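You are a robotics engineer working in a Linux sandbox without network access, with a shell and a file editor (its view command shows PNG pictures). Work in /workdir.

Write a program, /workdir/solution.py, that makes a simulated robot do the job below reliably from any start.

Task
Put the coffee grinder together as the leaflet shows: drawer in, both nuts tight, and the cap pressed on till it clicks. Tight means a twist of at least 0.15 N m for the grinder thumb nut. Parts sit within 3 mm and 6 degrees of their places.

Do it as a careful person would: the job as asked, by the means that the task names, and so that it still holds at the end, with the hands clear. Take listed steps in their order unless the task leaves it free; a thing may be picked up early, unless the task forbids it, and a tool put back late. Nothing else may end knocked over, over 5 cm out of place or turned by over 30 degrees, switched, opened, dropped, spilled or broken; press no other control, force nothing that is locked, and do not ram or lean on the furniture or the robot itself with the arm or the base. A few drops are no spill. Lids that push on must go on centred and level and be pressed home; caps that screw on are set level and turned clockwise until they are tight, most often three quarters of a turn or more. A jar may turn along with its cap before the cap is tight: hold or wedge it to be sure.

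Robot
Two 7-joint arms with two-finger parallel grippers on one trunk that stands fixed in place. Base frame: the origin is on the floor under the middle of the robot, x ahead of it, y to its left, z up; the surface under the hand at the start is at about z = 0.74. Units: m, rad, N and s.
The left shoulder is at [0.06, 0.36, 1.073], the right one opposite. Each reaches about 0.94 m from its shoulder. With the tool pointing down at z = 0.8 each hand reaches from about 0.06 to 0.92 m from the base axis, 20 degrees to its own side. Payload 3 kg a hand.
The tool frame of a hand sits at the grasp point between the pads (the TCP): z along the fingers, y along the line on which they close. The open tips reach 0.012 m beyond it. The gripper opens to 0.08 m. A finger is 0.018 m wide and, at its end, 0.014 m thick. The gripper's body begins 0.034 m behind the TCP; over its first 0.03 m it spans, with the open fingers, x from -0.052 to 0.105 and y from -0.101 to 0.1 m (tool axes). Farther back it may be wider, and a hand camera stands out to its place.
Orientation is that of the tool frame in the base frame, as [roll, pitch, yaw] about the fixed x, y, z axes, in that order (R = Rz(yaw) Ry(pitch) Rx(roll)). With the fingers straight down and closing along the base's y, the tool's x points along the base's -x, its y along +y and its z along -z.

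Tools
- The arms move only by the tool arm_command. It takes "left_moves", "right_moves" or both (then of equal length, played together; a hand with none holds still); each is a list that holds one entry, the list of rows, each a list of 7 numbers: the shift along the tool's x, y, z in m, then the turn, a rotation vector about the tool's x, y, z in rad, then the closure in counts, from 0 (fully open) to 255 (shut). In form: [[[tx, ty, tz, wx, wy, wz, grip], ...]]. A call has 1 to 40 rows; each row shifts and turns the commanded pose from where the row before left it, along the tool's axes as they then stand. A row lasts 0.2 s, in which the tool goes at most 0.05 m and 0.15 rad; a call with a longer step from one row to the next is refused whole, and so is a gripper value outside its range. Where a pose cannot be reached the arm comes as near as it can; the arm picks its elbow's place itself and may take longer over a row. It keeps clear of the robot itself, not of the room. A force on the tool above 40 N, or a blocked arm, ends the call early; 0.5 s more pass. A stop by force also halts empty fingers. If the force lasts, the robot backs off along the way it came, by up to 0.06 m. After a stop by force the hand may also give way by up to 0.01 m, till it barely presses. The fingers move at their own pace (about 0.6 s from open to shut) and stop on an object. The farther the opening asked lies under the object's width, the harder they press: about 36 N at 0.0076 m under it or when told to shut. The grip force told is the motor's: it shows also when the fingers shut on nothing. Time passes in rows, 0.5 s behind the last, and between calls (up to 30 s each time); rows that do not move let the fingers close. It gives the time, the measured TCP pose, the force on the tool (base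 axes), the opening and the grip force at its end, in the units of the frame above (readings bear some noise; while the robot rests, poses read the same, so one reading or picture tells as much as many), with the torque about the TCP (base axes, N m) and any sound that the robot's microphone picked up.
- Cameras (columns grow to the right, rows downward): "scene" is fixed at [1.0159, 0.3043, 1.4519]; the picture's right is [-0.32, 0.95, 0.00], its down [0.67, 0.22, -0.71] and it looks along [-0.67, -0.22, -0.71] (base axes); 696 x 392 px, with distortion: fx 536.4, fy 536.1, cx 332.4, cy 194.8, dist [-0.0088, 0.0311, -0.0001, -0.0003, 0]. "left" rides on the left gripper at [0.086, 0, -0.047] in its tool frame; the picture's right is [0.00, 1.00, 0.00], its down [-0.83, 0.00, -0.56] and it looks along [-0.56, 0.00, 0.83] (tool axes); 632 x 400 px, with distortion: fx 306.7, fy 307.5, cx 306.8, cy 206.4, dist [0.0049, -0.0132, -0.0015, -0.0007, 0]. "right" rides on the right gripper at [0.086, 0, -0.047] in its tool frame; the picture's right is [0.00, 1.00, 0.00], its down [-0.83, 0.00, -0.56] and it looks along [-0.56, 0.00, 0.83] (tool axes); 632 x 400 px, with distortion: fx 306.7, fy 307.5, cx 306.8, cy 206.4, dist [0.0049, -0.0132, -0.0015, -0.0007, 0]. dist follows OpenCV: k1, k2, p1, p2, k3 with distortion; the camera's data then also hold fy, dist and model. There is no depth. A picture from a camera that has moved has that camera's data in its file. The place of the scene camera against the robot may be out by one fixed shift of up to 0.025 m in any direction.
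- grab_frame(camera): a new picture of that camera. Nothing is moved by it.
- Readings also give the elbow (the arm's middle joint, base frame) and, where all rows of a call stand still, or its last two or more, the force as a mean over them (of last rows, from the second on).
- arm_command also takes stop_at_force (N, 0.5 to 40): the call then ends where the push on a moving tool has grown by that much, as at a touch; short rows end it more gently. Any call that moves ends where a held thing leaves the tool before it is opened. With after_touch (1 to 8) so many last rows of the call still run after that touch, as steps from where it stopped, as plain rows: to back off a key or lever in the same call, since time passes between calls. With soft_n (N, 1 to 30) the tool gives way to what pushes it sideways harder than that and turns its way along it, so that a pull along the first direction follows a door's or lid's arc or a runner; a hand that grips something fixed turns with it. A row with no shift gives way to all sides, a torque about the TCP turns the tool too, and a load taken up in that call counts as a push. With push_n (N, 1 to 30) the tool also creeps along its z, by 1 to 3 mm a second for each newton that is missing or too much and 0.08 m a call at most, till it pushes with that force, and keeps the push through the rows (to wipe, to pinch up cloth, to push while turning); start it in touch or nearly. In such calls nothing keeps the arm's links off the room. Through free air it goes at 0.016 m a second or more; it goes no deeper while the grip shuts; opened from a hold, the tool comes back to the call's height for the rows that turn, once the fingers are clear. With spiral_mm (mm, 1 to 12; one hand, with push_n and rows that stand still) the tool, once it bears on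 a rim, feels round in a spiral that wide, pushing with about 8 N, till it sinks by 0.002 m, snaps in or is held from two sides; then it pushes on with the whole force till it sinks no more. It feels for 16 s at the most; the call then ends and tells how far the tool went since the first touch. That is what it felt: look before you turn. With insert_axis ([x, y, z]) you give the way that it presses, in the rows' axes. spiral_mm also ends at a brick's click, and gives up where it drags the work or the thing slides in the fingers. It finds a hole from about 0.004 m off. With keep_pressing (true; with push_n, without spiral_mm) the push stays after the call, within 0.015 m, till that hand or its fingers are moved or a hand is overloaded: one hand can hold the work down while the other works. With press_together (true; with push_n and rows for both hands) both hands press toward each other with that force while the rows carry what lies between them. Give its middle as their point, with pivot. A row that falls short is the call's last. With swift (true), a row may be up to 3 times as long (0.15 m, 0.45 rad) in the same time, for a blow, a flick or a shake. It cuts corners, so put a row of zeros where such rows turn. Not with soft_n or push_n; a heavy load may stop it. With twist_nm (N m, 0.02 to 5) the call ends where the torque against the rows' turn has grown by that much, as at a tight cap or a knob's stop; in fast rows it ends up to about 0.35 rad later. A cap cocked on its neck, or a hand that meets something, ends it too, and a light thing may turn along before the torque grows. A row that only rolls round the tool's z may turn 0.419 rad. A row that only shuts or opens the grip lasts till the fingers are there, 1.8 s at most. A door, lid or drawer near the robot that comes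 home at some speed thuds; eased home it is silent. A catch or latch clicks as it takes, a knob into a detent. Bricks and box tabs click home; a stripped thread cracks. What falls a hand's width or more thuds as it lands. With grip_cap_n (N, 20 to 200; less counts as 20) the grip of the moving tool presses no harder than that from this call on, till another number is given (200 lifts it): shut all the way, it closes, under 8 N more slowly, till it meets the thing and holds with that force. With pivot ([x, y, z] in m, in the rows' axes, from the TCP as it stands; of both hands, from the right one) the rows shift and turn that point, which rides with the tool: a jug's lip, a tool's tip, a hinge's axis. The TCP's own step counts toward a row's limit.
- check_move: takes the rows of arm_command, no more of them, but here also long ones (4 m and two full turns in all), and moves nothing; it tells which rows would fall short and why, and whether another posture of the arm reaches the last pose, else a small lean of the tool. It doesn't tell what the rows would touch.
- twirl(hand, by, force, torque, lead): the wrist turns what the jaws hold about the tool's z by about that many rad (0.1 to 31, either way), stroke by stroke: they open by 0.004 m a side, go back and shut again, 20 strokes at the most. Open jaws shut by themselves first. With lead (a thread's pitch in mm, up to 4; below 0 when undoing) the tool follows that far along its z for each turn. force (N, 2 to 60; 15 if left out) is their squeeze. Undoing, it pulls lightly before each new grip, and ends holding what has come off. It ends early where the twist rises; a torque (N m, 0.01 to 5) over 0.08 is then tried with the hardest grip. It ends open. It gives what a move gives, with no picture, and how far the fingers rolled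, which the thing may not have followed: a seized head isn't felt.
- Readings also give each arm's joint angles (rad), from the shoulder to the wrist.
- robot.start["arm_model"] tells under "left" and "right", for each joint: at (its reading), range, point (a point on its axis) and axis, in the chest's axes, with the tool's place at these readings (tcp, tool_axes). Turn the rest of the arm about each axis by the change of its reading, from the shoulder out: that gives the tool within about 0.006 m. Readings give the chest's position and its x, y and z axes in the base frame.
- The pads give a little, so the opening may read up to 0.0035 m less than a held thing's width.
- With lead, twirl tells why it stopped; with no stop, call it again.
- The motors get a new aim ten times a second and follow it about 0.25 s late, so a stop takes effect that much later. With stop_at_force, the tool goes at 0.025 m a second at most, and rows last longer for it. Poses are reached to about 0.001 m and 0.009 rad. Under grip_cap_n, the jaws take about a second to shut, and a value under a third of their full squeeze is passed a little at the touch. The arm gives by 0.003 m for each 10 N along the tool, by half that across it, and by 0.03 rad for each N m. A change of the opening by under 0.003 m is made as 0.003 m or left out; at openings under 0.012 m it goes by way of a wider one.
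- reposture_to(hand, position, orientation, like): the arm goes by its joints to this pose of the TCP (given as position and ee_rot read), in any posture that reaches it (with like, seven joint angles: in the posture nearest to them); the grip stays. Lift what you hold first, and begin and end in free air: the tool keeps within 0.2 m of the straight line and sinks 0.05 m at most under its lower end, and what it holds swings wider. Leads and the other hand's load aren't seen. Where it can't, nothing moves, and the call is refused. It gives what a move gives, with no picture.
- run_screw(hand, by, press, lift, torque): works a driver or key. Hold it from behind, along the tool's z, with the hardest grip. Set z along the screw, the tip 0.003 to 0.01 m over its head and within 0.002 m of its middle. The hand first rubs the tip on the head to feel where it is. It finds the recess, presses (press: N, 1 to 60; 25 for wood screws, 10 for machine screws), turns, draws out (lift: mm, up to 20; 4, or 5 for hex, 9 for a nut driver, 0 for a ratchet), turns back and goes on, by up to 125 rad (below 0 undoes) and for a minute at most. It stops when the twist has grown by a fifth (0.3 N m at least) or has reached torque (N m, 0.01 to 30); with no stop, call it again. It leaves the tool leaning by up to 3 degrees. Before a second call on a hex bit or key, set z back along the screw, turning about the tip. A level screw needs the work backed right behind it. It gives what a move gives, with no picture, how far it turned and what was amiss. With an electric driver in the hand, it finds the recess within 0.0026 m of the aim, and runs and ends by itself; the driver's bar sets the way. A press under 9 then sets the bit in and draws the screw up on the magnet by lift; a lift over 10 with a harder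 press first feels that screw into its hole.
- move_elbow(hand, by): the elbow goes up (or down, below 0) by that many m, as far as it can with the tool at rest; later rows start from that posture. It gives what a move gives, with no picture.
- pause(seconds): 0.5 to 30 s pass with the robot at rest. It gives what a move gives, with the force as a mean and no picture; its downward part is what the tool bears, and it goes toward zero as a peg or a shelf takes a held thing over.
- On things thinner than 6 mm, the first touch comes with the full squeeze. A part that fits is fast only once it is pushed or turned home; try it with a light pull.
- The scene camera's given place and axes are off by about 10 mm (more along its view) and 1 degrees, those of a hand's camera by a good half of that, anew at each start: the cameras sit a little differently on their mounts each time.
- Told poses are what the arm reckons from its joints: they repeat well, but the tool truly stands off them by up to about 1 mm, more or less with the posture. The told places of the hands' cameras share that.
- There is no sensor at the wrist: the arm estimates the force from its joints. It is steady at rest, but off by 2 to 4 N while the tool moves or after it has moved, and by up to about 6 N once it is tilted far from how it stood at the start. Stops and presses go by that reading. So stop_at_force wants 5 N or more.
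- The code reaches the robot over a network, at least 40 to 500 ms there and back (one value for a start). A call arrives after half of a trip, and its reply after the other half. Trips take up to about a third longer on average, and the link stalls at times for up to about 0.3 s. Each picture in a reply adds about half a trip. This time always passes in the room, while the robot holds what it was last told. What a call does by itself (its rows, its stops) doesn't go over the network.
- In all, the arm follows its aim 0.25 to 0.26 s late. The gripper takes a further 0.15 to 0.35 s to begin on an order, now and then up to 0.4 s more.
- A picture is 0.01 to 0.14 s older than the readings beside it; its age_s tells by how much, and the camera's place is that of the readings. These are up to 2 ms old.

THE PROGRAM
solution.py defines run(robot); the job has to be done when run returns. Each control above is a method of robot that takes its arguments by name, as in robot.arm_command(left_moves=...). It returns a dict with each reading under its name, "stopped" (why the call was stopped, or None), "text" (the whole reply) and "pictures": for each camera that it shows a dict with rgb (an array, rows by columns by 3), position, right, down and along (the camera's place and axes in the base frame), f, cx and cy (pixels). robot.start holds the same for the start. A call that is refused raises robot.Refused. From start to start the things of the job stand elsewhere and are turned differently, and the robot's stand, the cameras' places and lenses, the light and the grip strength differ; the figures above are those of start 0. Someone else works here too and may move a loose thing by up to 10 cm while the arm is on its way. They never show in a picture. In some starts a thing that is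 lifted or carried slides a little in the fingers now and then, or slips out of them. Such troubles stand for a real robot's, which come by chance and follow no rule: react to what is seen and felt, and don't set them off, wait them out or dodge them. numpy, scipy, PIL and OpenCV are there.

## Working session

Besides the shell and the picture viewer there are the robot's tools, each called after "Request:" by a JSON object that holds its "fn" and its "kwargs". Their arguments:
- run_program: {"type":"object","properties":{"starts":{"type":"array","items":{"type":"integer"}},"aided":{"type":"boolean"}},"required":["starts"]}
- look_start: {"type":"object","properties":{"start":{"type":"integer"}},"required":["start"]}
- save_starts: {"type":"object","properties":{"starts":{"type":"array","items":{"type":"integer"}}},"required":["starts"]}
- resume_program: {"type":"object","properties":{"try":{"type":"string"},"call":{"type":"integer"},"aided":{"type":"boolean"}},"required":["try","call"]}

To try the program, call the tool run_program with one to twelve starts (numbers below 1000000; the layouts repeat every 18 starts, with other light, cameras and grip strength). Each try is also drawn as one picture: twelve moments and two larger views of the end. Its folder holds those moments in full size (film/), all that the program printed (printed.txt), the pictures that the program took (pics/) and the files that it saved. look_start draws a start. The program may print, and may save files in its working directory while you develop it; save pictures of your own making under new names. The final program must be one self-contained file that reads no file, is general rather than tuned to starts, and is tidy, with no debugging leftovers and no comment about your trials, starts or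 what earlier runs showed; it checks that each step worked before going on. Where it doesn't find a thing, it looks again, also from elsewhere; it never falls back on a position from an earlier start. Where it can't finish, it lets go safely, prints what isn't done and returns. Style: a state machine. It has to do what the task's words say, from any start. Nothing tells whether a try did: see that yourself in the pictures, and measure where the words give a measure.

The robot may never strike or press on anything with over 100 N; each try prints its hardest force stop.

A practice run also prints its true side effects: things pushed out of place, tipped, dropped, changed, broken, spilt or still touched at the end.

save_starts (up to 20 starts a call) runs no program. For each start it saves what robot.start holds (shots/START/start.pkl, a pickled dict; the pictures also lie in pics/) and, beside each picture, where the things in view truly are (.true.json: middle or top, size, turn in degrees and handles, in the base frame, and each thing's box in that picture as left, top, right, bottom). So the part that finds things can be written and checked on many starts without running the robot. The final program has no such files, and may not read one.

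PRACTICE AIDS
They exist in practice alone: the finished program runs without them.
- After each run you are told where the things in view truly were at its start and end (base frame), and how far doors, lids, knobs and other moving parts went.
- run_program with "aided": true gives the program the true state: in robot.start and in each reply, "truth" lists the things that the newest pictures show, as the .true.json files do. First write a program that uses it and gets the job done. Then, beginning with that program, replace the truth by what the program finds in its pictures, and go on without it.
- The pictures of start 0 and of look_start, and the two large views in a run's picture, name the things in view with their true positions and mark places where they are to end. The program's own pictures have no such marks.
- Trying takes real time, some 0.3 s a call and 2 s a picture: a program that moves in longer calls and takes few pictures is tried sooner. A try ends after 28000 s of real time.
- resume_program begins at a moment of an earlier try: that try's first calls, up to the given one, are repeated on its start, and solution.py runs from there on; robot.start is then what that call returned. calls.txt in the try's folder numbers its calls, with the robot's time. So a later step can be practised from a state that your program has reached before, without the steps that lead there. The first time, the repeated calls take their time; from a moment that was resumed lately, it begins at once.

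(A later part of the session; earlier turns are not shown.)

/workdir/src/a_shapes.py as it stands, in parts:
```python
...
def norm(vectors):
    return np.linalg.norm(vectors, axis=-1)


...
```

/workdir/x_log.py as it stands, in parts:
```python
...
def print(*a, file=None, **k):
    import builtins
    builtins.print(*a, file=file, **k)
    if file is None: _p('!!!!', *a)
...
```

```bash
cd /workdir && cat src/f_plan.py
```

```text
# ---------------------------------------------------------------------------------------------
# Choosing grasps and places
# ---------------------------------------------------------------------------------------------

@dataclass(frozen=True)
class Grip:
    """How a kind of part is held (mm, degrees)."""
    width: float
    spots: tuple            # where the pads' middle may lie, in the part's frame
    lowest: float           # the fingertips stay above this height of the part
    headings: tuple = (0,)  # 0: the fingers close along the part's y; 90: along its x
    tilts: tuple = (0, 15, 30, 42)
    drops: tuple = (0,)     # heights above its seat at which it may be let go
    leans: tuple = (0,)     # sideways leans of the hand, which then holds the part by two edges
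    skew: float = 0         # the closing fingers swing the part round by so much, either way
    weak: tuple = ()        # those of the spots that are far from its centre of weight

    def opening(self, room):
        return float(np.clip((self.width + room + 0.4 * self.skew) * MM, 0.02, FULL_GAP))

    def swings(self):
        spot = np.array(self.spots[0]) * MM
        return [pose_of(spot, (0, 0, np.radians(skew))) @ pose_of(-spot)
                for skew in {self.skew, -self.skew}]

    def grasps(self, middle):
        """Tool poses in the part's frame, each with a cost for how slanted or weak it is."""
        angles = map(np.radians, (self.leans, self.tilts, self.headings))
        for lean, tilt, heading, (x, y, z) in itertools.product(*angles, self.spots):
            tips = (12 - PAD_MIDDLE) * np.cos(tilt) + 9 * abs(np.sin(tilt))
            pads = tool_pose(np.array([x, y, max(z, self.lowest + tips)]) * MM, heading, tilt)
            leaning = pose_of(middle, (lean, 0, 0)) @ pose_of(-middle)
            grasp = leaning @ pads @ pose_of((0, 0, -PAD_MIDDLE * MM))
            yield grasp, max(tilt, -5 * tilt) + 5 * abs(lean) + 3 * ((x, y, z) in self.weak)


GRIPS = {
    'case': Grip(40.5, ((0, -40, 68), (0, 41, 68)), 62, (0, 180), (0, 12), weak=((0, -40, 68),)),
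    'drawer': Grip(55, ((0, 12, 27), (0, 20, 27)), 19, (90, 270)),
    'ring': Grip(39.6, ((0, 0, 19),), 13.5, drops=(0, 4)),
    'spindle': Grip(7.8, ((0, 0, 80),), 60),
    'hopper': Grip(74, ((0, 0, 35.5),), 20, tilts=(30, 36, 42, 48), drops=(0, 4, 8)),
    'bridge': Grip(20, ((0, 0, 6), (19, 0, 6), (-19, 0, 6), (0, 0, 7.5)), 0, tilts=(0, 18),
                   drops=(0, 8, 11), leans=(0, 7, -7, 19, -19)),
    'nut': Grip(23, ((0, 0, 10),), 3),
    'spacer': Grip(18, ((0, 0, 12),), 3),
    'crank': Grip(18.6, ((0, 0, 11.5),), 5.5, tuple(range(0, 360, 30)), (0, 20, 36)),
    'cap': Grip(18, ((0, 0, 8),), 1.5),
}
# For moves on the table there are further grips, to get a part away from beside something tall.
TABLE_GRIPS = {kind: [replace(grip, tilts=tuple({0, 15, -12, -16, -20, *grip.tilts}), drops=(0,))]
               for kind, grip in GRIPS.items()}
TABLE_GRIPS['drawer'].append(Grip(7.6, ((0, -3.8, 34),), 28, (0, 180), (0,)))
TABLE_GRIPS['bridge'].append(Grip(20, tuple((x, 0, 6) for x in (20, -20, 32, -32, 44, -44)), 1.2,
                                  (0, 180), (-12, 0, 20, 35)))
# How the open fingers straddle the crank's knob and the cap, to nudge them.
KNOB = Grip(27.2, ((70, 0, 28),), 10, (0, 180, 20, 200, -20, 160), (0, 20, 36))
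CAP_SIDES = Grip(18, ((0, 0, 8),), 3, (0, 180, 15, 195, -15, 165), (0, 20, 36))
MOVE_COST = 5               # of a move that is no step of the leaflet
CASE_DRIFT = 4 * MM         # the case may come to stand this far from where it was meant to
CAMERA = np.array([0.086, 0, -0.047])
PAD_MIDDLE = 6      # mm beyond the TCP
HOVER = 0.05        # m above a grasp or a seat, from where the camera takes aim
DRAWER_LIFT = 1.5 * MM      # the drawer goes in this far above the floor of its opening
DRAWER_OUT = 90 * MM        # and sets out from this far before its seat
LANE = grid(spread(-0.033, 0.033, 0.006), spread(-0.119, -0.015, 0.006), [0]).reshape(-1, 3)
PUSH_ROOM = 10 * MM         # the fingers that push it home come down this far before its knob
SHOVE_GAP = 0.07            # of the fingers that push the case,
SHOVE_ROOM = 0.02           # which come down this far before its wall


def drawer_stop(grasp):
    """How far before its seat the drawer has to be let go, for the fingers to clear the case."""
    return grasp[1, 3] + 20 * MM


def likenesses(shape):
    """The turns about its own z that leave a shape as it is."""
    return np.array([level((0, 0, 0), yaw)
                     for yaw in np.arange(0, 2 * np.pi - 0.01, shape.period or np.radians(7.5))])


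def cloud_of(solids, step):
    return np.vstack([solid.surface(step) for solid in solids])


@functools.cache
def finger_cloud(gap):
    return cloud_of(finger_boxes(gap), 4 * MM)


def carried(tools, points):
    """Points of the tool frame, for each of several tool poses."""
    columns = np.c_[points, np.ones(len(points))].T.astype(np.float32)
    return (tools[:, :3].astype(np.float32) @ columns).transpose(0, 2, 1)


HAND_CLOUD = np.vstack([cloud_of(HAND_SOLIDS[:4], 5 * MM), cloud_of(HAND_SOLIDS[4:], 12 * MM)])
# Balls that cover the elbow and the forearm, which bows out beside the wrist: how far each lies
# along the forearm, the elbow's axis and the wrist's axis, and its radius.
LINK_BALLS = np.array([
    (0, -0.06, 0, 0.08), (0, 0.06, 0, 0.08), (0.15, 0, 0, 0.065), (0.3, 0, 0, 0.065),
    (0.45, 0, 0.01, 0.065), (0.6, 0, 0.06, 0.045), (0.72, 0, 0.075, 0.04), (0.85, 0, 0.08, 0.045),
    (1, 0, 0.08, 0.06), (1, 0, 0, 0.07)])
UNDERSIDE = unit(grid(spread(-1, 1, 0.5), spread(-1, 1, 0.5), [-1, -0.25]).reshape(-1, 3))
MARGIN_COSTS = ((12 * MM, 0.4), (6 * MM, 0.8), (3 * MM, 1.8), (1.5 * MM, np.inf))


def link_centres(arm, joints):
    """The centres of LINK_BALLS for rows of joint angles."""
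    _, pivots, axes = arm.forward(joints)
    along, across, aside, _ = LINK_BALLS.T[..., None]
    return (pivots[:, 3:4] * (1 - along) + pivots[:, 4:5] * along
            + axes[:, 3:4] * across - arm.side * axes[:, 5:6] * aside)


def hand_costs(tools, gaps, for_fingers, for_hand):
    """The cost of each tool pose by how narrowly the hand clears things; inf where it doesn't."""
    fingers = np.vstack([finger_cloud(gap) for gap in gaps])

    def clear(tools, margin, thinning=1):
        tips, hand = carried(tools, fingers[::thinning]), carried(tools, HAND_CLOUD[::thinning])
        return ((tips[..., 2] > for_fingers.under(tips, margin) + 0.3 * MM).all(1)
                & (hand[..., 2] > for_hand.under(hand, margin) + margin).all(1))

    costs = np.where(clear(tools, 1.5 * MM, 13), 0, np.inf)
    tight = np.flatnonzero(costs == 0)
    for margin, cost in MARGIN_COSTS:
        tight = tight[~clear(tools[tight], margin)]
        costs[tight] += cost
    sight = carried(tools, np.linspace(CAMERA, (0, 0, 0), 16)[:-3])
    sight[..., 2] += HOVER * np.linspace(1, 0, 16)[:-3]
    return costs + 3 * (sight[..., 2] < for_fingers.under(sight, 3 * MM)).any(1)


def corner_costs(arm, tools, porches, relief):
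    """The further costs of tool poses beside the other arm's base, with the slanting ways out."""
    ways = np.linspace(raised(tools, 0.02), porches, 8).reshape(-1, 4, 4)
    costs = hand_costs(ways, (0.04,), relief, relief).reshape(8, -1).max(0)
    outline = cloud_of([HAND_SOLIDS[0], *HAND_SOLIDS[3:]], 12 * MM)
    gaps = norm(carried(tools, outline)[..., :2] - arm.neighbour).min(1)
    possible = (gaps > 0.1) & (tools[:, 2, 3] < TABLE + 0.05)
    return np.where(possible, costs + 3 + 100 * np.maximum(0.115 - gaps, 0), np.inf)


def arm_costs(arm, tools, relief):
    """The cost of each tool pose by how easily the arm reaches it and the way up from it."""
    above = arm.porches(tools)
    above[:, 2, 3] = np.maximum(tools[:, 2, 3] + HOVER, TABLE + 0.22)
    joints, room = arm.solve(np.concatenate([tools, above]))
    centres = link_centres(arm, joints)
    links = centres[:, :, None] + LINK_BALLS[:, 3, None, None] * UNDERSIDE
    room[(links[..., 2] < relief.under(links, 15 * MM) + 0.01).any((1, 2))] = -1
    berths = norm(centres[..., :2] - arm.neighbour).min(1).reshape(2, -1)
    room = np.where((berths[0] > 0.14) & (berths[1] > 0.28), room.reshape(2, -1).min(0), -1)
    costs = 3 * np.maximum(0.55 - room, 0) + 0.04 * abs(joints[:len(tools), 6] + 0.8)
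    cramped = (room > 0.12) & (above[:, 1, 3] != tools[:, 1, 3])
    if cramped.any():
        costs[cramped] += corner_costs(arm, tools[cramped], above[cramped], relief)
    for tool in arm.shunned:
        alike = abs(wrap(heading_of(tools) - heading_of(tool))) < 0.4
        costs += (norm(tools[:, :2, 3] - tool[:2, 3]) < 0.15) * np.where(alike, 2, 1)
    return np.where(room > 0.12, costs, np.inf)


def stance_costs(tools, gaps, arms, relief, for_hand=None):
    """The costs of an array of tool poses, for each arm. The first of the arms is preferred."""
    flat = tools.reshape(-1, 4, 4)
    costs = np.tile(hand_costs(flat, gaps, relief, for_hand or relief), (len(arms), 1))
    clear = np.isfinite(costs[0])
    for rank, arm in enumerate(arms if clear.any() else ()):
        costs[rank, clear] += arm_costs(arm, flat[clear], relief) + 0.4 * rank
    return costs.reshape(len(arms), *tools.shape[:-2])


@dataclass
class Plan:
    """How one part is taken from where it is to where it goes."""
    name: str
    arm: Arm
    grip: Grip
    grasp: np.ndarray       # the tool in the part's frame
    pick_turn: np.ndarray   # which likeness of the part is meant where it stands,
    put_turn: np.ndarray    # and which where it goes
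    drop: float
    cost: float


class Handling:
    """The ways to handle one thing with one grip, among the other things."""

    def __init__(self, name, things, ground, arms, grip):
        self.name, self.arms, self.grip = name, arms, grip
        self.body = things[name]
        self.others = ground.plus([body for other, body in things.items() if other != name])
        self.put_turns = likenesses(self.body.shape)
        self.turns = np.vstack([self.put_turns @ swing for swing in grip.swings()])
        self.grasps, self.slants = map(np.array, zip(*grip.grasps(self.body.shape.middle)))

    def costs(self, poses, turns, room, for_hand=None):
        """The costs of holding it at these poses, turned so: by arm, pose, grasp and turn."""
        tools = np.reshape(poses, (-1, 1, 1, 4, 4)) @ turns @ self.grasps[:, None]
        gaps = self.grip.opening(room), self.grip.width * MM
        costs = stance_costs(tools, gaps, self.arms, self.others, for_hand)
        return costs + self.slants[:, None] / 2

    def picks(self, poses=None):
        return self.costs(self.body.pose if poses is None else poses, self.turns, 14)

    def puts(self, goal):
        """The costs of letting it go at the goal: by arm, drop, grasp and likeness."""
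        drops = np.array(self.grip.drops)
        poses = [raised(goal, drop * MM) for drop in drops]
        there = self.others.plus([Body(self.body.shape, goal)])
        return self.costs(poses, self.put_turns, 8, there) + 0.08 * drops[:, None, None]

    def rightings(self, goal):
        """The costs of setting it, a fallen part, down at the goal so that it comes to its next
        rest. It may be let go some degrees short of that, to settle by itself."""
        shape = self.body.shape
        yaws, shorts = grid(np.radians(np.arange(0, 360, 20)), (0, 6, 12, 18)).reshape(-1, 2).T
        self.put_turns = np.array([level((0, 0, 0), yaw) @ shape.turned(0, short - shape.tip)
                                   for yaw, short in zip(yaws, shorts)])
        return self.costs(goal, self.put_turns, 8) + 0.15 * shorts

    def slides(self, seat):
        """The costs of sliding it, a drawer, toward its seat and pushing it home."""
        ways = [[seat @ pose_of((0, -out, DRAWER_LIFT)) @ grasp
                 for out in (DRAWER_OUT, drawer_stop(grasp))] for grasp in self.grasps]
        gaps = self.grip.opening(8), self.grip.width * MM
        costs = stance_costs(np.array(ways), gaps, self.arms, self.others).mean(2) + self.slants / 2
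        blocked = (self.others.under(place(seat, LANE), 6 * MM).max() > TABLE + 6 * MM
                   or np.isinf(plan_push(seat, 0.045, self.others, self.arms)[0]))
        return costs[:, None, :, None] + (np.inf if blocked else 0)

    def plan(self, puts):
        """The best plan to take it from where it is to one of these puts, or None."""
        picks = self.picks() if np.isfinite(puts.min()) else puts[:, :1]
        costs = picks.min(3) + puts.min(3)
        arm, drop, grasp = np.unravel_index(costs.argmin(), costs.shape)
        if np.isinf(costs.min()):
            return None
        pick_turn = self.turns[picks[arm, 0, grasp].argmin()]
        put_turn = self.put_turns[puts[arm, drop, grasp].argmin()]
        return Plan(self.name, self.arms[arm], self.grip, self.grasps[grasp], pick_turn, put_turn,
                    self.grip.drops[drop] * MM, costs.min())


def plan_push(seat, out, relief, arms):
    """How shut fingers push the drawer in from so far out: the cost, the arm and the tool's pose
    in the drawer's frame."""
    pushes = np.array([tool_pose((0, -0.036, 0.022), *np.radians(angles))
                       for angles in ((90, 0), (270, 0), (270, 15), (270, 30), (90, -15))])
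    stages = np.array([seat @ pose_of((0, y, 0)) @ pushes for y in (-out - PUSH_ROOM, 0)])
    costs = stance_costs(stages, (0,), arms, relief).mean(1)
    which, push = np.unravel_index(costs.argmin(), costs.shape)
    return costs.min(), arms[which], pushes[push]


def plan_straddle(name, grip, pose, scene, arms):
    """How the fingers straddle a fitted part at this pose: the cost, the arm and the tool's pose
    in the part's frame."""
    grasps, slants = map(np.array, zip(*grip.grasps(SHAPES[name].middle)))
    gaps = grip.width * MM, grip.opening(32)
    costs = stance_costs(pose @ grasps, gaps, arms, scene.relief(name), scene.relief()) + slants
    which, grasp = np.unravel_index(costs.argmin(), costs.shape)
    return costs.min(), arms[which], grasps[grasp]


def seating(step, things, ground, arms):
    """The handling of a step's part, and the costs of its puts at its seat."""
    kind, case = kind_of(step.name), things['case']
    seat = level(case.position, yaw_of(case.pose)) @ step.pose
    grip = GRIPS[kind]
    if kind in ('nut', 'cap'):      # these are turned or pressed along the tool's axis
        grip = replace(grip, tilts=(0,))
    handling = Handling(step.name, things, ground, arms, grip)
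    return handling, handling.slides(seat) if kind == 'drawer' else handling.puts(seat)


def table_handlings(name, things, ground, arms):
    shape, grips = things[name].shape, TABLE_GRIPS[kind_of(name)]
    if isinstance(shape, Fallen):
        tilts = (*range(-35, -10, 3), 0, 20, *range(35, 75, 3))
        across = Grip(shape.width, shape.spots[:1], 1.5, (0, 180), tilts)
        grips = [across, replace(across, tilts=(0, 20, 40), leans=(10, -10, 20, -20))]
        length = shape.solids[0].corners[:, 1].max() / MM
        if shape.period and length < 30:    # a short one can be taken by its ends, too
            middle = place(shape.lie, np.array([0, 0, length / 2]) * MM) / MM + (0, 0, 3)
            grips.append(Grip(length, (tuple(middle),), 1.5, (90, 270), (-12, 0, 20, 40)))
        grips += [replace(across, spots=(spot,), tilts=(-12, 0, 20, 40), leans=leans, skew=skew)
                  for skew, leans in ((0, (0, 15, -15)), (20, (0,)), (40, (0,)), (55, (0,)))
                  for spot in shape.spots if shape.width + 0.4 * skew < 66]
    return [Handling(name, things, ground, arms, grip) for grip in grips]


def plan_table_move(name, things, ground, goal, arms):
    """A plan to stand a thing elsewhere on the table, with the first grip that serves, or None."""
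    plans = (way.plan(way.puts(goal)) for way in table_handlings(name, things, ground, arms))
    return next(filter(None, plans), None)


def room_on_table(scene, bodies):
    """On the relief's grid, the distance to the table's edge, its clutter or one of the bodies."""
    free = scene.ground.plus(bodies).heights < TABLE + MM
    free &= cv2.erode(scene.table, disc(6 * MM)) > 0
    return cv2.distanceTransform(free.astype(np.uint8), cv2.DIST_L2, 5) * Relief.CELL


def free_places(shape, room, arms):
    """Poses at which a shape has room on the table, spot by spot, the most promising first."""
    spots = Relief.points()[::8, ::8][room[::8, ::8] > 0.02]
    centred = np.array([level((0, 0, 0), yaw) @ pose_of(-shape.middle * [1, 1, 0])
                        for yaw in np.arange(0, shape.period - 0.01, np.pi / 6)] or [np.eye(4)])
    outlines = carried(centred, shape.cloud[::1 + len(shape.cloud) // 150])
    gaps = room[Relief.cells(spots[:, None, None] + outlines)].min(2)
    far = np.sort([norm(spots[:, :2] - arm.shoulder[:2]) for arm in arms], 0)
    costs = 30 * np.maximum(0.06 - gaps.max(1), 0) + far[1] + 10 * np.maximum(far[0] - 0.68, 0)
    costs[(gaps.max(1) < 0.012) | (far[0] > 0.8)] = np.inf
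    while np.isfinite(costs.min(initial=np.inf)):
        best = costs.argmin()
        yield np.array([shifted(pose, spots[best]) for pose in centred[gaps[best] >= 0.012]])
        costs[norm(spots - spots[best]) < 0.04] = np.inf


def plan_aside(then, puts, now, later, scene, arms):
    """Where to stand a part, from among things as they are now, so that it can then be taken to
    one of these puts among things as they will be later. Returns the cost of both moves and that
    goal, or None."""
    ways = table_handlings(then.name, now, scene.ground, arms)
    firsts = [(way, way.picks().min(3)) for way in ways]
    firsts = [(way, picks) for way, picks in firsts if np.isfinite(picks.min())]
    if not firsts or np.isinf(puts.min()):
        return None
    others = [body for things in (now, later) for name, body in things.items() if name != then.name]
    if not scene.fitted:
        lane = later['case'].pose @ STEPS[0].pose @ pose_of((0, -DRAWER_OUT, 0))
        others.append(Body(SHAPES['drawer'], lane))
    found = []
    places = free_places(then.body.shape, room_on_table(scene, others), arms)
    for poses in itertools.islice(places, 40):
        costs = (then.picks(poses).min(3) + puts.min((1, 3))[:, None]).min((0, 2))
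        poses, costs = poses[np.isfinite(costs)], costs[np.isfinite(costs)]
        if len(poses):
            moves = [(picks + way.costs(poses, way.put_turns, 14).min(3)).min((0, 2))
                     for way, picks in firsts]
            costs += MOVE_COST + np.min(moves, 0)
            if np.isfinite(costs.min()):
                found.append((costs.min(), poses[costs.argmin()]))
        if len(found) == 4:
            break
    return min(found, key=lambda item: item[0], default=None)


def plan_onward(way, puts, goal, scene, arms):
    """The first move that brings a part on toward one of these puts: there at once, to a better
    place first, or that of a neighbour out of its way. Returns the plan and its goal."""
    things, ground = scene.things, scene.ground
    plan = way.plan(puts)
    if plan:
        return plan, goal
    name, aside = way.name, plan_aside(way, puts, things, things, scene, arms)
    berth = Body(Shape([tube(None, 90, 1, 2)], 0), way.body.pose)
    for step in () if aside else STEPS[len(scene.fitted):]:
        rest = {other: body for other, body in things.items() if other != step.name}
        if (step.name in things and way.name in rest
                and norm(things[step.name].middle - way.body.middle) < 0.13
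                and any(np.isfinite(handling.picks().min())
                        for handling in table_handlings(way.name, rest, ground, arms))):
            name, later = step.name, {**things, 'berth': berth}
            aside = plan_aside(*seating(step, things, ground, arms), things, later, scene, arms)
            if aside:
                break
    if not aside:
        return None, None
    return plan_table_move(name, things, ground, aside[1], arms), aside[1]


def plan_righting(name, scene, arms):
    """The next move that brings a fallen part back toward upright, and its goal on the table."""
    way = table_handlings(name, scene.things, scene.ground, arms)[0]
    circle = Shape([hole(way.body.shape.radius / MM, 0)], 0)
    places = free_places(circle, room_on_table(scene, scene.bodies(name)), arms)
    choices = [(way.rightings(goal), goal) for goal, in itertools.islice(places, 8)]
    if not choices:
        return None, None
    picks = way.picks().min(3)
    puts, goal = min(choices, key=lambda choice: (
        (picks + choice[0].min(3)).min(), np.isinf(choice[0].min(3)).sum()))
    return plan_onward(way, puts, goal, scene, arms)


def plan_next(scene, arms):
    """The move that is due, and its goal if that is on the table: a fallen part is set upright,
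    else the part of the next step is brought on toward its seat."""
    if scene.fallen:
        return plan_righting(scene.fallen[0], scene, arms)
    way, puts = seating(STEPS[len(scene.fitted)], scene.things, scene.ground, arms)
    return plan_onward(way, puts, None, scene, arms)


def shoves(scene, arms):
    """Ways to push the case over the bare table with open fingers, the shortest first: the arm,
    the tool's pose at the case's wall, and the shift."""
    case, loose = scene.case, scene.bodies('case', *scene.fitted)
    room, low = room_on_table(scene, loose), scene.ground.plus(loose)
    cloud = assembly(len(scene.fitted)).cloud
    foot = place(case.pose, cloud[cloud[:, 2] < 0.04][::5])
    pushes = np.array([tool_pose((-0.071, aside, height), *np.radians(angles))
                       for aside in (0, 0.012, -0.012) for height in (0.033, 0.045)
                       for angles in ((180, 35), (180, 50), (0, -25), (0, -35))])
    for length, quarter in itertools.product((0.04, 0.07, 0.1, 0.13), range(4)):
        face = level(case.position, yaw_of(case.pose) + quarter * np.pi / 2)
        way, tools = face[:3, 0], face @ pushes
        swept = foot + np.multiply.outer(spread(0, length + 0.01, 0.01), way)[:, None]
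        ahead = swept[case_gaps(place(inverse(case.pose), swept), lane=False) > 4 * MM]
        if room[Relief.cells(ahead)].min() < MM:
            continue
        stages = np.array([shifted(tools, share * way) for share in spread(0, length, 0.02)])
        costs = (stance_costs(shifted(tools, -SHOVE_ROOM * way), (SHOVE_GAP,), arms, scene.relief())
                 + stance_costs(tools, (SHOVE_GAP,), arms, low, scene.relief())
                 + stance_costs(stages, (SHOVE_GAP,), arms, low).max(1))
        which, push = np.unravel_index(costs.argmin(), costs.shape)
        if np.isfinite(costs.min()):
            yield arms[which], tools[push], length * way


def plan_shove(scene, arms):
    """The first push on the case after which the next move can be made and the seats that are
    still empty can be reached; or None."""
    for arm, tool, shift in shoves(scene, arms):
        later = copy.copy(scene)
        later.things = {name: copy.copy(body) for name, body in scene.things.items()}
        later.move('case', shifted(scene.case.pose, shift))
        things, puts = dict(later.things), []
        for step in STEPS[len(scene.fitted):]:
            things[step.name] = Body(SHAPES[kind_of(step.name)], later.case.pose @ step.pose)
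            puts.append(seating(step, things, scene.ground, arms)[1].min())
        if np.isfinite(sum(puts)) and plan_next(later, arms)[0] is not None:
            return arm, tool, shift
    return None


def plan_unpropping(name, scene, arms):
    """A plan to stand a leaning thing on the bare table, and its goal there."""
    places = free_places(scene.things[name].shape, room_on_table(scene, scene.bodies()), arms)
    for poses in itertools.islice(places, 6):
        for goal in poses:
            plan = plan_table_move(name, scene.things, scene.ground, goal, arms)
            if plan:
                return plan, goal
    return None, None


def case_gaps(points, lane):
    """How far points, given in the case's frame, lie from the case or from the drawer's lane."""
    x, y = abs(points[..., 0]), points[..., 1]
    gaps = np.maximum(x - 0.064, abs(y) - 0.064)
    return np.minimum(gaps, np.maximum(x - 0.033, abs(y + 0.118) - 0.057)) if lane else gaps


def case_places(scene, arms):
    """Poses for the case, the most promising first, each with the parts that are in its way."""
    case, others = scene.case, {name: b for name, b in scene.things.items() if name != 'case'}
    room = room_on_table(scene, [])
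    spots = Relief.points()[::8, ::8][room[::8, ::8] > 0.07]
    spots = np.vstack([case.position * [1, 1, 0] + TABLE * UP, spots])
    far = np.sort([norm(spots[:, :2] - arm.shoulder[:2]) for arm in arms], 0)
    reachable = (far[0] > 0.33) & (far[0] < 0.72)
    spots, far = spots[reachable], far[1, reachable]
    outline = SHAPES['case'].solids[2].surface(8 * MM)
    places = []
    for turn in np.radians(np.arange(-180, 180, 15)):
        turned = level((0, 0, 0), yaw_of(case.pose) + turn)
        costs = 2 * norm(spots - case.position) + 8 * np.maximum(far - 0.70, 0) + 0.1 * abs(turn)
        costs[room[Relief.cells(spots[:, None] + place(turned, outline))].min(1) < 7 * MM] = np.inf
        lanes = spots[:, None] + place(turned @ STEPS[0].pose, LANE)
        costs[scene.ground.under(lanes, 6 * MM).max(1) > TABLE + 6 * MM] = np.inf
        crowds = {}
        for name, body in others.items():
            points = (body.cloud[::1 + len(body.cloud) // 60] - spots[:, None]) @ turned[:3, :3]
            gaps = case_gaps(points, lane=name != 'drawer').min(1)
            crowds[name] = gaps < 9 * MM
            costs += 10 * np.clip(0.045 - case_gaps(points, lane=False).min(1), 0, 0.036)
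            costs[crowds[name]] += np.inf if name in ('block', 'spindle', 'rest', 'bridge') else 1.2
        for i in np.flatnonzero(np.isfinite(costs)):
            crowd = [name for name in crowds if crowds[name][i]]
            places.append((costs[i], shifted(turned, spots[i]), crowd))
    chosen = []
    for _, pose, crowd in sorted(places, key=lambda item: item[0]):
        changes = (inverse(other) @ pose for other in chosen)
        if all(norm(change[:3, 3]) > 0.05 or abs(yaw_of(change)) > 0.6 for change in changes):
            chosen.append(pose)
            yield pose, crowd


def rehearse(scene, case_pose, crowd, arms, limit):
    """The cost of the whole job with the case at this pose (inf from the limit on), and the moves
    on the table that come first, each a name and a goal."""
    now, total, moves = dict(scene.things), 0, []
    later = {name: body for name, body in now.items() if name not in crowd}
    if case_pose is not scene.case.pose:
        later['case'] = Body(SHAPES['case'], case_pose)
        plan = plan_table_move('case', now, scene.ground, case_pose, arms)
        total, moves = MOVE_COST + plan.cost if plan else np.inf, [('case', case_pose)]
    for step in STEPS:
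        if step.name not in now:
            continue
        if total + MOVE_COST * len(set(crowd) - set(later)) >= limit:
            return np.inf, []
        body = now[step.name]
        later[step.name] = body
        way, puts = seating(step, later, scene.ground, arms)
        way.others = way.others.plus(Body(assembly(STEPS.index(step)), pose)
                                     for pose in poses_beside(case_pose, CASE_DRIFT))
        plan = None if step.name in crowd else way.plan(puts)
        first = None if plan or not moves else plan_aside(way, puts, now, later, scene, arms)
        if plan:
            total += plan.cost
        elif first:
            total += first[0]
            moves.insert(-1, (step.name, first[1]))
            now[step.name] = Body(body.shape, first[1])
        elif step.name in crowd:
            total = np.inf
        else:
            hopeless = np.inf if step.name == 'drawer' else 50
            total += (plan_aside(way, puts, later, later, scene, arms) or [hopeless])[0]
        note('foresee', step.name, plan, total)
        later[step.name] = Body(body.shape, case_pose @ step.pose)
    return total, moves


def plan_workplace(scene, arms):
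    """The moves that make room for the job: parts out of the way, then the case to a good place."""
    best, moves = np.inf, []
    places = itertools.chain([(scene.case.pose, [])], case_places(scene, arms))
    for count, (pose, crowd) in enumerate(itertools.islice(places, 60)):
        cost, agenda = rehearse(scene, pose, crowd, arms, best)
        note('place', pose, crowd, cost, [name for name, _ in agenda])
        if cost < best:
            best, moves = cost, agenda
        if best < 22 + 0.6 * count:
            break
    return moves
```

```bash
cd /workdir && python3 - <<'E'
import json,glob,os,numpy as np
prev=None
for f in sorted(glob.glob('/workdir/runs/038_start207/pics/*.json')):
    b=os.path.basename(f)
    if 'true' in f or 'scene' in f: continue
    j=json.load(open(f)); y=np.array(j['right']); d=np.array(j['down']); a=np.array(j['along']); x=-.83*d-.56*a; z=-.56*d+.83*a; t=np.array(j['position'])-.086*x+.047*z
    if t[2]<0.74+0.2:
        print(b[:-5].replace('_left','L').replace('_right','R'),np.round(t*1e3-[0,0,740]).astype(int),'h%d t%d'%(np.degrees(np.arctan2(-y[0],y[1])),np.degrees(np.arccos(min(1,-z[2]/np.linalg.norm(z))))),end=' | ')
E
echo; cat runs/038_start207/printed.txt | cut -c1-70 | head -3; sed -n 1,200p src/d_arm.py
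```

```text
043L [487 113  84] h90 t30 | 046L [487 113  34] h90 t29 | 048L [487 113  34] h90 t29 | 053L [387 -28  65] h-89 t29 | 058L [385 -26  83] h-90 t29 | 061L [775 -23  66] h21 t12 | 064L [775 -22  18] h21 t12 | 066L [775 -22  18] h21 t12 | 070L [662 177  46] h-59 t12 | 075L [661 176  66] h-59 t12 | 078L [651  26 124] h-93 t0 | 081L [653  26  76] h-93 t0 | 083L [652  26  76] h-93 t0 | 122R [498 109 124] h0 t0 | 125R [496 109  74] h0 t0 | 127R [496 109  74] h0 t0 | 164L [497 110 124] h179 t0 | 167L [498 108  76] h179 t0 | 169L [498 109  76] h179 t0 | 208L [856  28  91] h155 t35 | 211L [858  28  40] h155 t35 | 213L [858  28  40] h155 t35 | 217L [766 149  70] h-142 t36 | 222L [768 150  88] h-142 t34 | 225L [722  28  70] h-77 t14 | 228L [720  30  20] h-78 t14 | 230L [720  30  20] h-78 t14 | 233L [648 134  49] h29 t15 | 239L [647 134  69] h29 t14 | 243R [496  98 123] h179 t0 | 246R [497  98  75] h179 t0 | 249R [497  98  75] h179 t0 | 282L [632 104  66] h28 t29 | 285L [631 103  17] h29 t29 | 287L [631 103  17] h29 t29 | 290L [494 167  47] h97 t29 | 295L [493 167  67] h97 t29 | 297L [498  88 124] h0 t0 | 300L [499  87  74] h0 t0 | 302L [499  88  74] h0 t0 | 338R [697  28 123] h112 t0 | 341R [696  28  75] h112 t0 | 343R [696  28  75] h112 t0 | 375L [696  28 125] h-67 t0 | 378L [697  27  75] h-67 t0 | 380L [697  27  75] h-67 t0 | 416R [624 -55 123] h-179 t0 | 419R [624 -55  74] h-179 t0 | 421R [622 -55  74] h-179 t0 | 456L [623 -53 126] h0 t0 | 459L [624 -52  75] h0 t0 | 461L [624 -52  75] h0 t0 | 494R [623 -47 122] h-1 t0 | 497R [622 -48  75] h-1 t0 | 499R [622 -48  75] h-1 t0 | 532L [625 -33 126] h178 t0 | 535L [624 -32  75] h178 t0 | 537L [624 -32  76] h178 t0 | 570R [337  73  76] h100 t0 | 573R [336  74  26] h100 t0 | 575R [336  74  26] h100 t0 | 578R [542 103  54] h-29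 t0 | 583R [542 104  74] h-29 t0 | 585R [494 167  66] h109 t14 | 588R [492 167  14] h109 t15 | 590R [492 167  14] h109 t15 | 593R [ 386 -111   43] h67 t15 | 599R [ 387 -110   65] h67 t14 | 601R [690   3 122] h41 t0 | 604R [689   2  75] h41 t0 | 606R [689   2  75] h41 t0 | 637L [687   8 124] h-137 t0 | 640L [688   7  75] h-138 t0 | 642L [688   7  75] h-138 t0 | 676R [689   5 124] h41 t0 | 679R [687   6  75] h41 t0 | 681R [687   5  75] h41 t0 | 713L [682  13 125] h-137 t0 | 716L [683  12  76] h-137 t0 | 718L [683  12  76] h-136 t0 | 752R [679  18 124] h42 t0 | 755R [678  18  74] h42 t0 | 758R [678  17  75] h42 t0 | 790L [549 182  69] h-14 t0 | 794L [550 182  19] h-14 t0 | 796L [550 182  19] h-14 t0 | 799L [457  20  50] h-142 t0 | 804L [457  20  69] h-142 t0 | 807L [671  27 124] h-137 t0 | 810L [671  25  75] h-137 t0 | 812L [671  26  75] h-137 t0 | 
drawer: the move was stopped: stopped in row 4 (left hand): the held t
drawer: the move was stopped: stopped in row 2 (right hand): the held 
drawer: the move was stopped: stopped in row 3 (left hand): the held t


# ---------------------------------------------------------------------------------------------
# The arms
# ---------------------------------------------------------------------------------------------

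FULL_GAP = 0.08
BERTH = 0.3         # m that a hand keeps from the other arm's shoulder, unless it is low down
STRETCHED = 0.6     # rad of the elbow
FINGERS_DOWN = pose_of(turn=(0, np.pi, 0))


def tool_pose(position, heading=0.0, tilt=0.0):
    """Fingers down, turned about the vertical, then tilted so that the camera's side rises."""
    return level(position, heading) @ FINGERS_DOWN @ pose_of(turn=(0, tilt, 0))


def heading_of(tool):
    return np.arctan2(-tool[..., 0, 1], tool[..., 1, 1])


def straight(start, goal, step=0.045, turn_step=0.13):
    """Poses along the straight way from start (left out) to goal."""
    turn = turn_of(inverse(start) @ goal)
    shift = goal[:3, 3] - start[:3, 3]
    count = int(np.ceil(max(norm(shift) / step, norm(turn) / turn_step, 1e-6)))
    return [shifted(start, share * shift) @ pose_of(turn=share * turn)
            for share in np.arange(1, count + 1) / count]


def steps_through(poses):
    """Steps, each short enough for one row, that lead from the first pose through the others."""
    stages = poses[:1]
    for pose in poses[1:]:
        stages += straight(stages[-1], pose, 0.049, 0.148)
    return [inverse(a) @ b for a, b in zip(stages, stages[1:])]


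class Arm:
    """One arm: its kinematics, the pose last asked of it, its fingers and its camera."""

    def __init__(self, robot, name):
        self.robot, self.name = robot, name
        self.side = 1 if name == 'left' else -1
        self.reading = robot.start
        model = robot.start['arm_model'][name]
        chest = pose_of(robot.start['chest position'])
        chest[:3, :3] = np.transpose(robot.start['chest axes'])
        self.home, self.limits = np.array(model['at']), np.array(model['range'])
        self.pivots = place(chest, np.array(model['point']))
        self.axes = unit(np.array(model['axis']) @ chest[:3, :3].T)
        self.twists = np.zeros((7, 4, 4))
        self.twists[:, :3, :3] = np.cross(np.eye(3), self.axes[:, None])
        self.twists[:, :3, 3] = np.cross(self.pivots, self.axes)
        self.home_tool = chest @ pose_of(
            model['tcp'], Rotation.from_matrix(np.transpose(model['tool_axes'])).as_rotvec())
        self.shoulder = self.pivots[0]
        self.neighbour = self.shoulder[:2] * [1, -1]
        self.shunned = []       # tool poses at which something went wrong
        self.eye = Eye()
        self.aim = self.tool
        self.closure = 0
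        self.heard = ''

    def read(self, quantity):
        return np.array(self.reading[f'{self.name}_{quantity}'], float)

    @property
    def tool(self):
        turn = Rotation.from_euler('xyz', self.read('ee_rot')).as_rotvec()
        return pose_of(self.read('position'), turn)

    @property
    def gap(self):
        return float(self.read('finger_gap'))

    def forward(self, joints):
        """Tool poses, joint pivots and joint axes for rows of joint angles."""
        angles = (joints - self.home).T[..., None, None]
        twists = self.twists[:, None]
        links = np.eye(4) + np.sin(angles) * twists + (1 - np.cos(angles)) * (twists @ twists)
        chain = np.stack(list(itertools.accumulate(links, np.matmul)), 1)
        pivots = (chain[..., :3, :3] @ self.pivots[..., None])[..., 0] + chain[..., :3, 3]
        axes = (chain[..., :3, :3] @ self.axes[..., None])[..., 0]
        return chain[:, -1] @ self.home_tool, pivots, axes

    def polar(self, tools):
        """Bearing and distance of the wrist from the shoulder, and the wrist's roll."""
        wrist = tools[..., :2, 3] - 0.2 * tools[..., :2, 2] - self.shoulder[:2]
        bearing = np.arctan2(wrist[..., 1], wrist[..., 0])
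        roll, middle = self.side * (heading_of(tools) - bearing), self.limits[6].mean()
        return bearing, norm(wrist), middle + wrap(roll - middle)

    def solve(self, tools):
        """Elbow-up joint angles for tool poses, and their room to the joints' limits."""
        bearing, _, roll = self.polar(tools)
        joints = np.tile([0, 0, 0, 2.0, 0, 1.1, 0], (len(tools), 1))
        joints[:, 0], joints[:, 6] = -self.side * bearing, roll
        for _ in range(22):
            reached, pivots, axes = self.forward(joints)
            turn = Rotation.from_matrix(tools[:, :3, :3] @ reached[:, :3, :3].transpose(0, 2, 1))
            error = np.c_[tools[:, :3, 3] - reached[:, :3, 3], 0.3 * turn.as_rotvec()]
            if norm(error).max() < 0.5 * MM:
                break
            slopes = np.dstack([np.cross(axes, reached[:, None, :3, 3] - pivots), 0.3 * axes])
            step = error * np.minimum(1, 0.06 / np.maximum(norm(error), 1e-9))[:, None]
            square = slopes.transpose(0, 2, 1) @ slopes + 2e-4 * np.eye(6)
            joints += (slopes @ np.linalg.solve(square, step[..., None]))[..., 0]
        room = np.minimum(joints - self.limits[:, 0], self.limits[:, 1] - joints).min(1)
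        room = np.minimum(room, joints[:, 3] - STRETCHED)
        return joints, np.where(norm(error) < MM, room, -1)

    def porches(self, tools):
        """The tool poses; those beside the other arm's base are drawn up and away from it."""
        ahead, aside = (tools[:, :2, 3] - self.neighbour).T
        cramped = np.hypot(ahead, aside) < BERTH
        tools = tools.copy()
        tools[cramped, 1, 3] = self.neighbour[1] + self.side * np.sqrt(BERTH**2 - ahead[cramped]**2)
        tools[cramped, 2, 3] = np.maximum(tools[cramped, 2, 3], TABLE + 0.22)
        return tools

    def swing(self, start, goal):
        """Poses from start to goal on an arc about the shoulder, rolling the way the wrist can."""
        ends = np.array([start, goal])
        bearing, distance, roll = self.polar(ends)
        headings = bearing + self.side * roll
        leans = [level((0, 0, 0), -heading) @ end for heading, end in zip(headings, ends)]
        lean = turn_of(inverse(leans[0]) @ leans[1])
        length = norm(goal[:3, 3] - start[:3, 3]) + 0.2 * norm(lean) + 0.05 * np.ptp(bearing)
        turning = np.hypot(np.diff(headings)[0], norm(lean))
        poses = []
        for share in spread(0, 1, 1 / max(length / 0.04, turning / 0.13, 1))[1:]:
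            mix = np.array([1 - share, share])
            pose = level((0, 0, 0), mix @ headings) @ leans[0] @ pose_of(turn=share * lean)
            out = mix @ distance * np.array([np.cos(mix @ bearing), np.sin(mix @ bearing)])
            pose[:3, 3] = [*(self.shoulder[:2] + out + 0.2 * pose[:2, 2]), mix @ ends[:, 2, 3]]
            poses.append(pose)
        return poses

    def within_reach(self, tools, floors):
        """The tool poses; those that would stretch the arm sink toward their floors."""
        tools = tools.copy()
        while True:
            high = (self.solve(tools)[0][:, 3] < STRETCHED) & (tools[:, 2, 3] > floors)
            if not high.any():
                return tools
            tools[high, 2, 3] = np.maximum(tools[high, 2, 3] - 0.015, floors[high])

    def call(self, control, **options):
        """Works one of the robot's controls. Returns why it was stopped, or None."""
        try:
            self.reading = getattr(self.robot, control)(**options)
        except self.robot.Refused as refusal:
            raise Trouble(f'{control} was refused: {refusal}') from None
        self.heard += str(self.reading.get('heard') or '')
        return self.reading['stopped']

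    def command(self, steps, **options):
        rows = [[*map(float, s[:3, 3]), *map(float, turn_of(s)), self.closure] for s in steps]
        stopped = self.call('arm_command', **{self.name + '_moves': [rows]}, **options)
        self.aim = functools.reduce(np.matmul, steps, self.aim)
        return stopped

    def play(self, steps, **options):
        """Moves the tool by these steps, each in its own axes. Returns why it stopped, or None."""
        for first in range(0, len(steps), 40):
            stopped = self.command(steps[first:first + 40], **options)
            off = inverse(self.aim) @ self.tool
            if stopped:
                self.aim = self.tool
                return stopped
            if norm(off[:3, 3]) > 0.012 or norm(turn_of(off)) > 0.12:
                self.command(steps_through([self.aim, self.tool])[:40])     # takes the order back
                self.aim = self.tool
                return 'the arm fell short'
        return None

    def follow(self, poses, **options):
        """Takes the tool through these poses. Returns why it was stopped, or None."""
        return self.play(steps_through([self.aim, *poses]), **options)

    def roll(self, angle, advance=0.0):
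        """Sets the fingers as asked, then rolls the tool about its z while it advances along it."""
        count = int(abs(angle) / 0.4) + 1
        step = pose_of((0, 0, advance / count), (0, 0, angle / count))
        return self.play([np.eye(4)] + [step] * count)

    def raise_elbow(self):
        """Brings the elbow back on top, where the plans take it to be, if it has wandered."""
        _, (pivots,), _ = self.forward(self.read('joint angles')[None])
        aside = (pivots[3] - self.shoulder) @ unit(np.cross(UP, pivots[4] - self.shoulder))
        if abs(aside) > 0.035:
            with contextlib.suppress(Trouble):
                self.call('move_elbow', hand=self.name, by=0.15)
            note('elbow', round(aside, 3), self.read('joint angles'), (self.tool[:3, 3] - self.aim[:3, 3]) * 1e3, self.reading['t'])

    def square_shoulder(self):
        """Turns the shoulder to face ahead, which leaves most room before it; the tool stays."""
        like = self.read('joint angles')
        like[[0, 2]] = 0, like[0] + like[2]
```

```bash
cd /workdir && grep -n "'case'" -A14 src/a_shapes.py | head -80; cat x_log.py | head -60; ls -la --time-style=full-iso runs/038*/printed.txt | cut -c30-
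```

```text
242:    'case': Shape([
243-        Box('green', both(62), (-60, 62), (60, PLATE_TOP)), hole(20.5, PLATE_TOP),
244-        Box('wood', both(64), (-60, 64), (0, 10)), Box('wood', both(56), both(56), (46, 60)),
245-        Box('wood', (-56, -29), both(56), (10, 46)), Box('wood', (29, 56), both(56), (10, 46)),
246-        Box('wood', both(29), (30, 55), (10, 46)),
247-        *[Lathe(None, [(0, 79), (5.5, 79), (5.5, 112), (3, 112), (3, 130), (2, STUD_TOP),
248-                       (0, STUD_TOP)], at=(x, 0, 0)) for x in both(STUD_X)]], 2 * np.pi),
249-    'drawer': Shape([
250-        Box('wood', (-27.5, -23.7), (0, 81.5), (0.5, 33)),
251-        Box('wood', (23.7, 27.5), (0, 81.5), (0.5, 33)),
252-        Box('wood', both(23.7), (77.7, 81.5), (0.5, 33)),
253-        Box('wood', both(23.7), (0, 77.7), (0.5, 4)),
254-        Box('wood', both(33), (-7.6, 0), (0, 35.6)),
255-        Lathe('grey', [(0, 8), (3.8, 8), (3.8, 17), (8, 17), (8, 24.5), (0, 27)],
256-              at=(0, 0, 18), turn=(np.pi / 2, 0, 0))], 2 * np.pi),
--
325:    Step('ring', (0, 0, 60), ((PLATE_TOP, 'case'),)),
326-    Step('spindle', (0, 0, 60), ((84, 'ring'),)),
327-    Step('hopper', (0, 0, PLATE_TOP), ((84, 'ring'),)),
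328:    Step('bridge', (0, 0, 112), ((SPINDLE_TOP, 'spindle'), (STUD_TOP, 'case'))),
329:    Step('nut 1', (-STUD_X, 0, 120), ((STUD_TOP, 'case'),)),
330:    Step('nut 2', (STUD_X, 0, 120), ((STUD_TOP, 'case'),)),
331-    Step('spacer', (0, 0, 120), ((SPINDLE_TOP, 'spindle'),)),
332-    Step('crank', (0, 0, 140), ((SPINDLE_TOP, 'spindle'),), (1.2, 4)),
333-    Step('cap', (0, 0, 157), ((SPINDLE_TOP + 1.2, 'crank'),), (1.8, 0)),
334-)
335-CRANK, CAP = STEPS[-2:]
336-
337-
338-@functools.cache
339-def assembly(count):
340-    """The case as one shape with the parts of the first so many steps."""
341-    solids = [solid.moved(step.pose[:3, 3])
342-              for step in STEPS[:count] for solid in SHAPES[kind_of(step.name)].solids]
343:    return Shape(SHAPES['case'].solids + solids, 2 * np.pi)
344-
345-
346-@dataclass(eq=False)
347-class Body:
348-    """A shape at a pose in the base frame."""
349-    shape: Shape
350-    pose: np.ndarray
351-
352-    @property
353-    def position(self):
354-        return self.pose[:3, 3]
355-
356-    @property
357-    def middle(self):
import pickle, time, traceback, os
np.set_printoptions(precision=1, suppress=True, linewidth=170)
_IMS = []; _NOTES = []; _JOB = [None]; _PACKED = {}
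def _pack(v):
    if v not in _PACKED: _PACKED[v] = dict({k: x for k, x in vars(v).items() if k not in ('image', 'rgb', 'features', 'eye', 'foreground')}, png=cv2.imencode('.png', v.rgb)[1], correction=v.eye.correction, white=v.eye.white, gap=2 * (v.foreground[0].shape.solids[3].low[1] + .0015))
    return _PACKED[v]
def _six(T): return str(np.r_[T[:3, 3] * 1e3, np.degrees(turn_of(T))])
def _crop(v, b, tag):
    P, _ = b.shape.edges(place(inverse(b.pose), v.pose[:3, 3])); P = place(b.pose, P); uv = v.project(P[v.sees(P, [b])])
    if len(uv) < 3: return
    lo = np.clip(uv.min(0) - 15, 0, None).astype(int); hi = np.minimum(uv.max(0) + 15, v.size).astype(int); sc = min(3, 310 / (hi - lo)[0], 230 / (hi - lo)[1])
    im = cv2.resize(v.rgb[lo[1]:hi[1], lo[0]:hi[0], ::-1], None, fx=sc, fy=sc, interpolation=cv2.INTER_CUBIC); im = (255 * (im / 255.) ** 0.7).astype(np.uint8)
    for u in (uv - lo + .5) * sc - .5: cv2.circle(im, tuple(np.round(u * 16).astype(int)), 10, (255, 0, 255), -1, cv2.LINE_AA, 4)
    out = np.zeros((232, 312, 3), np.uint8); out[:im.shape[0], :im.shape[1]] = im; cv2.putText(out, tag, (2, 226), 0, .45, (0, 255, 255), 1); _IMS.append(out)
_LOG = open('log.txt', 'w'); _CALLS = []; _T0 = time.time()
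def _p(*a):
    print(len(_CALLS), *a, file=_LOG, flush=True)
_SEEN = set(); _TRUTH = [None]
_TN = {'case': 'grinder case', 'drawer': 'grounds drawer', 'ring': 'grinding ring', 'spindle': 'grinder spindle', 'hopper': 'brass hopper', 'bridge': 'green bridge', 'spacer': 'black spacer', 'crank': 'grinder crank', 'nut': 'grinder thumb nut', 'cap': 'red dome cap', 'block': 'spindle block'}
def _true(name, b):
    T = _TRUTH[0]
    if not T: return ''
    T = [t for t in (T['things'] if isinstance(T, dict) else T) if t['name'] == _TN[kind_of(name)]]
    if not T: return '| unseen'
    t = min(T, key=lambda t: norm(t['centre'] - b.middle))
    return '| true-mine %s tilt %s' % ((t['centre'] - b.middle) * 1e3, t.get('tilt')) + (' dyaw %.1f' % np.degrees(wrap(np.radians(t['yaw']) - yaw_of(b.pose))) if b.shape.period else '')
def note(what, *a):
    try: _note(what, *a)
    except Exception: traceback.print_exc(file=_LOG)
def _note(what, *a):
    if what in ('search', 'fit', 'held'):
        if what == 'search' and a[3] < .3: return
        _p(' ', what, a[0] + ('~%d' % FALLEN.index(a[1].shape) if a[1].shape in FALLEN else ''), '%.2f' % a[3], _six(a[4]) if what == 'held' else _six(a[1].pose), _true(a[0], a[1]) if what != 'search' else '')
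        if what != 'search': _NOTES.append(dict(call=len(_CALLS), what=what, name=a[0], lie=FALLEN.index(a[1].shape) if a[1].shape in FALLEN else None, pose=a[1].pose.copy(), score=a[3], views=[_pack(v) for v in a[2]], things={n: b.pose.copy() for n, b in _JOB[0].scene.things.items()}))
        if what != 'search' and (len(_CALLS), a[0]) not in _SEEN: _SEEN.add((len(_CALLS), a[0])); _crop(a[2][-1], a[1], '%d %s %s %.2f' % (len(_CALLS), what, a[0], a[3]))
    elif what == 'state':
        j = _JOB[0] = a[1]; _p('==', a[0], j.plan.name if j.plan else '', 't', j.arm.reading['t'] if j.arm else 0, 'real', round(time.time() - _T0))
        if a[0] == 'pick': p = j.plan; _p('  plan', p.arm.name, 'tilt %.0f tip %.0f drop %.0f cost %.1f' % (np.degrees(np.arcsin(p.grasp[2, 0])), np.degrees(np.arccos(min(1, p.put_turn[2, 2]))), p.drop * 1e3, p.cost), '' if j.goal is None else _six(j.goal))
        if SNAP and j.scene and a[0] in ('pick', 'insert', 'tighten', 'run_down', 'press_cap', 'slide_in', 'push_drawer', 'choose', 'recover', 'check', 'set_down', 'point_crank', 'centre_spindle'): _snap(j, a[0])
    elif what == 'feel': _p('  feel short %.1f' % (a[0] * 1e3), 'STOP' if a[1] else '', a[2].read('wrist_force'), 'gap %.1f' % (a[2].gap * 1e3), 'z %.1f' % (a[2].tool[2, 3] * 1e3 - 740))
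    elif what == 'check': _p('  CHECK', a[0], a[1], _six(a[2]))
    elif what == 'miss': _p('  miss', a[0] * 1e3)
    elif what == 'fault':
        if not isinstance(a[0], Trouble): _p('FAULT', traceback.format_exc())
    elif what in ('foresee', 'place'): pass
    else: _p(' ', what, *a)
SNAP = True
def _snap(j, state):
    sc = j.scene
    d = dict(state=state, things={n: b.pose for n, b in sc.things.items()}, leaflet=sc.leaflet.pose, fitted=sc.fitted, strays=sc.strays, lies={n: FALLEN.index(b.shape) for n, b in sc.things.items() if b.shape in FALLEN}, ground=cv2.imencode('.png', ((sc.ground.heights - TABLE) * 1e4).astype(np.uint16))[1], table=cv2.imencode('.png', sc.table)[1],
             arms=[dict(aim=a.aim, closure=a.closure, eye=vars(a.eye)) for a in j.arms], arm=j.arms.index(j.arm),
             plan=j.plan and dict(vars(j.plan), arm=j.arms.index(j.plan.arm), grip=vars(j.plan.grip)), model=_MODEL,
             rest={k: v for k, v in vars(j).items() if k not in ('arms', 'arm', 'scene', 'step', 'plan', 'state')}); d['rest']['mishaps'] = [str(m) for m in j.mishaps]
    os.makedirs('snaps', exist_ok=True); pickle.dump(d, open('snaps/%03d_%s.pkl' % (len(_CALLS), state), 'wb'))
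class _Robot:
    def __init__(s, r): s._r = r; s.start = r.start; s.Refused = r.Refused
    def __getattr__(s, n):
        def f(**k):
            r = getattr(s._r, n)(**k); _CALLS.append((n, k, {a: b for a, b in r.items() if a != 'pictures'}))
            _TRUTH[0] = r.get('truth') or _TRUTH[0]
 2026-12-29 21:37:48.471024356 +0000 runs/038_start195/printed.txt
 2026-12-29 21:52:31.106984717 +0000 runs/038_start199/printed.txt
 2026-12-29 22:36:26.098866383 +0000 runs/038_start200/printed.txt
 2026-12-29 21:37:47.888377723 +0000 runs/038_start203/printed.txt
 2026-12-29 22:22:57.798902683 +0000 runs/038_start204/printed.txt
 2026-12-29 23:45:06.887530057 +0000 runs/038_start207/printed.txt
```

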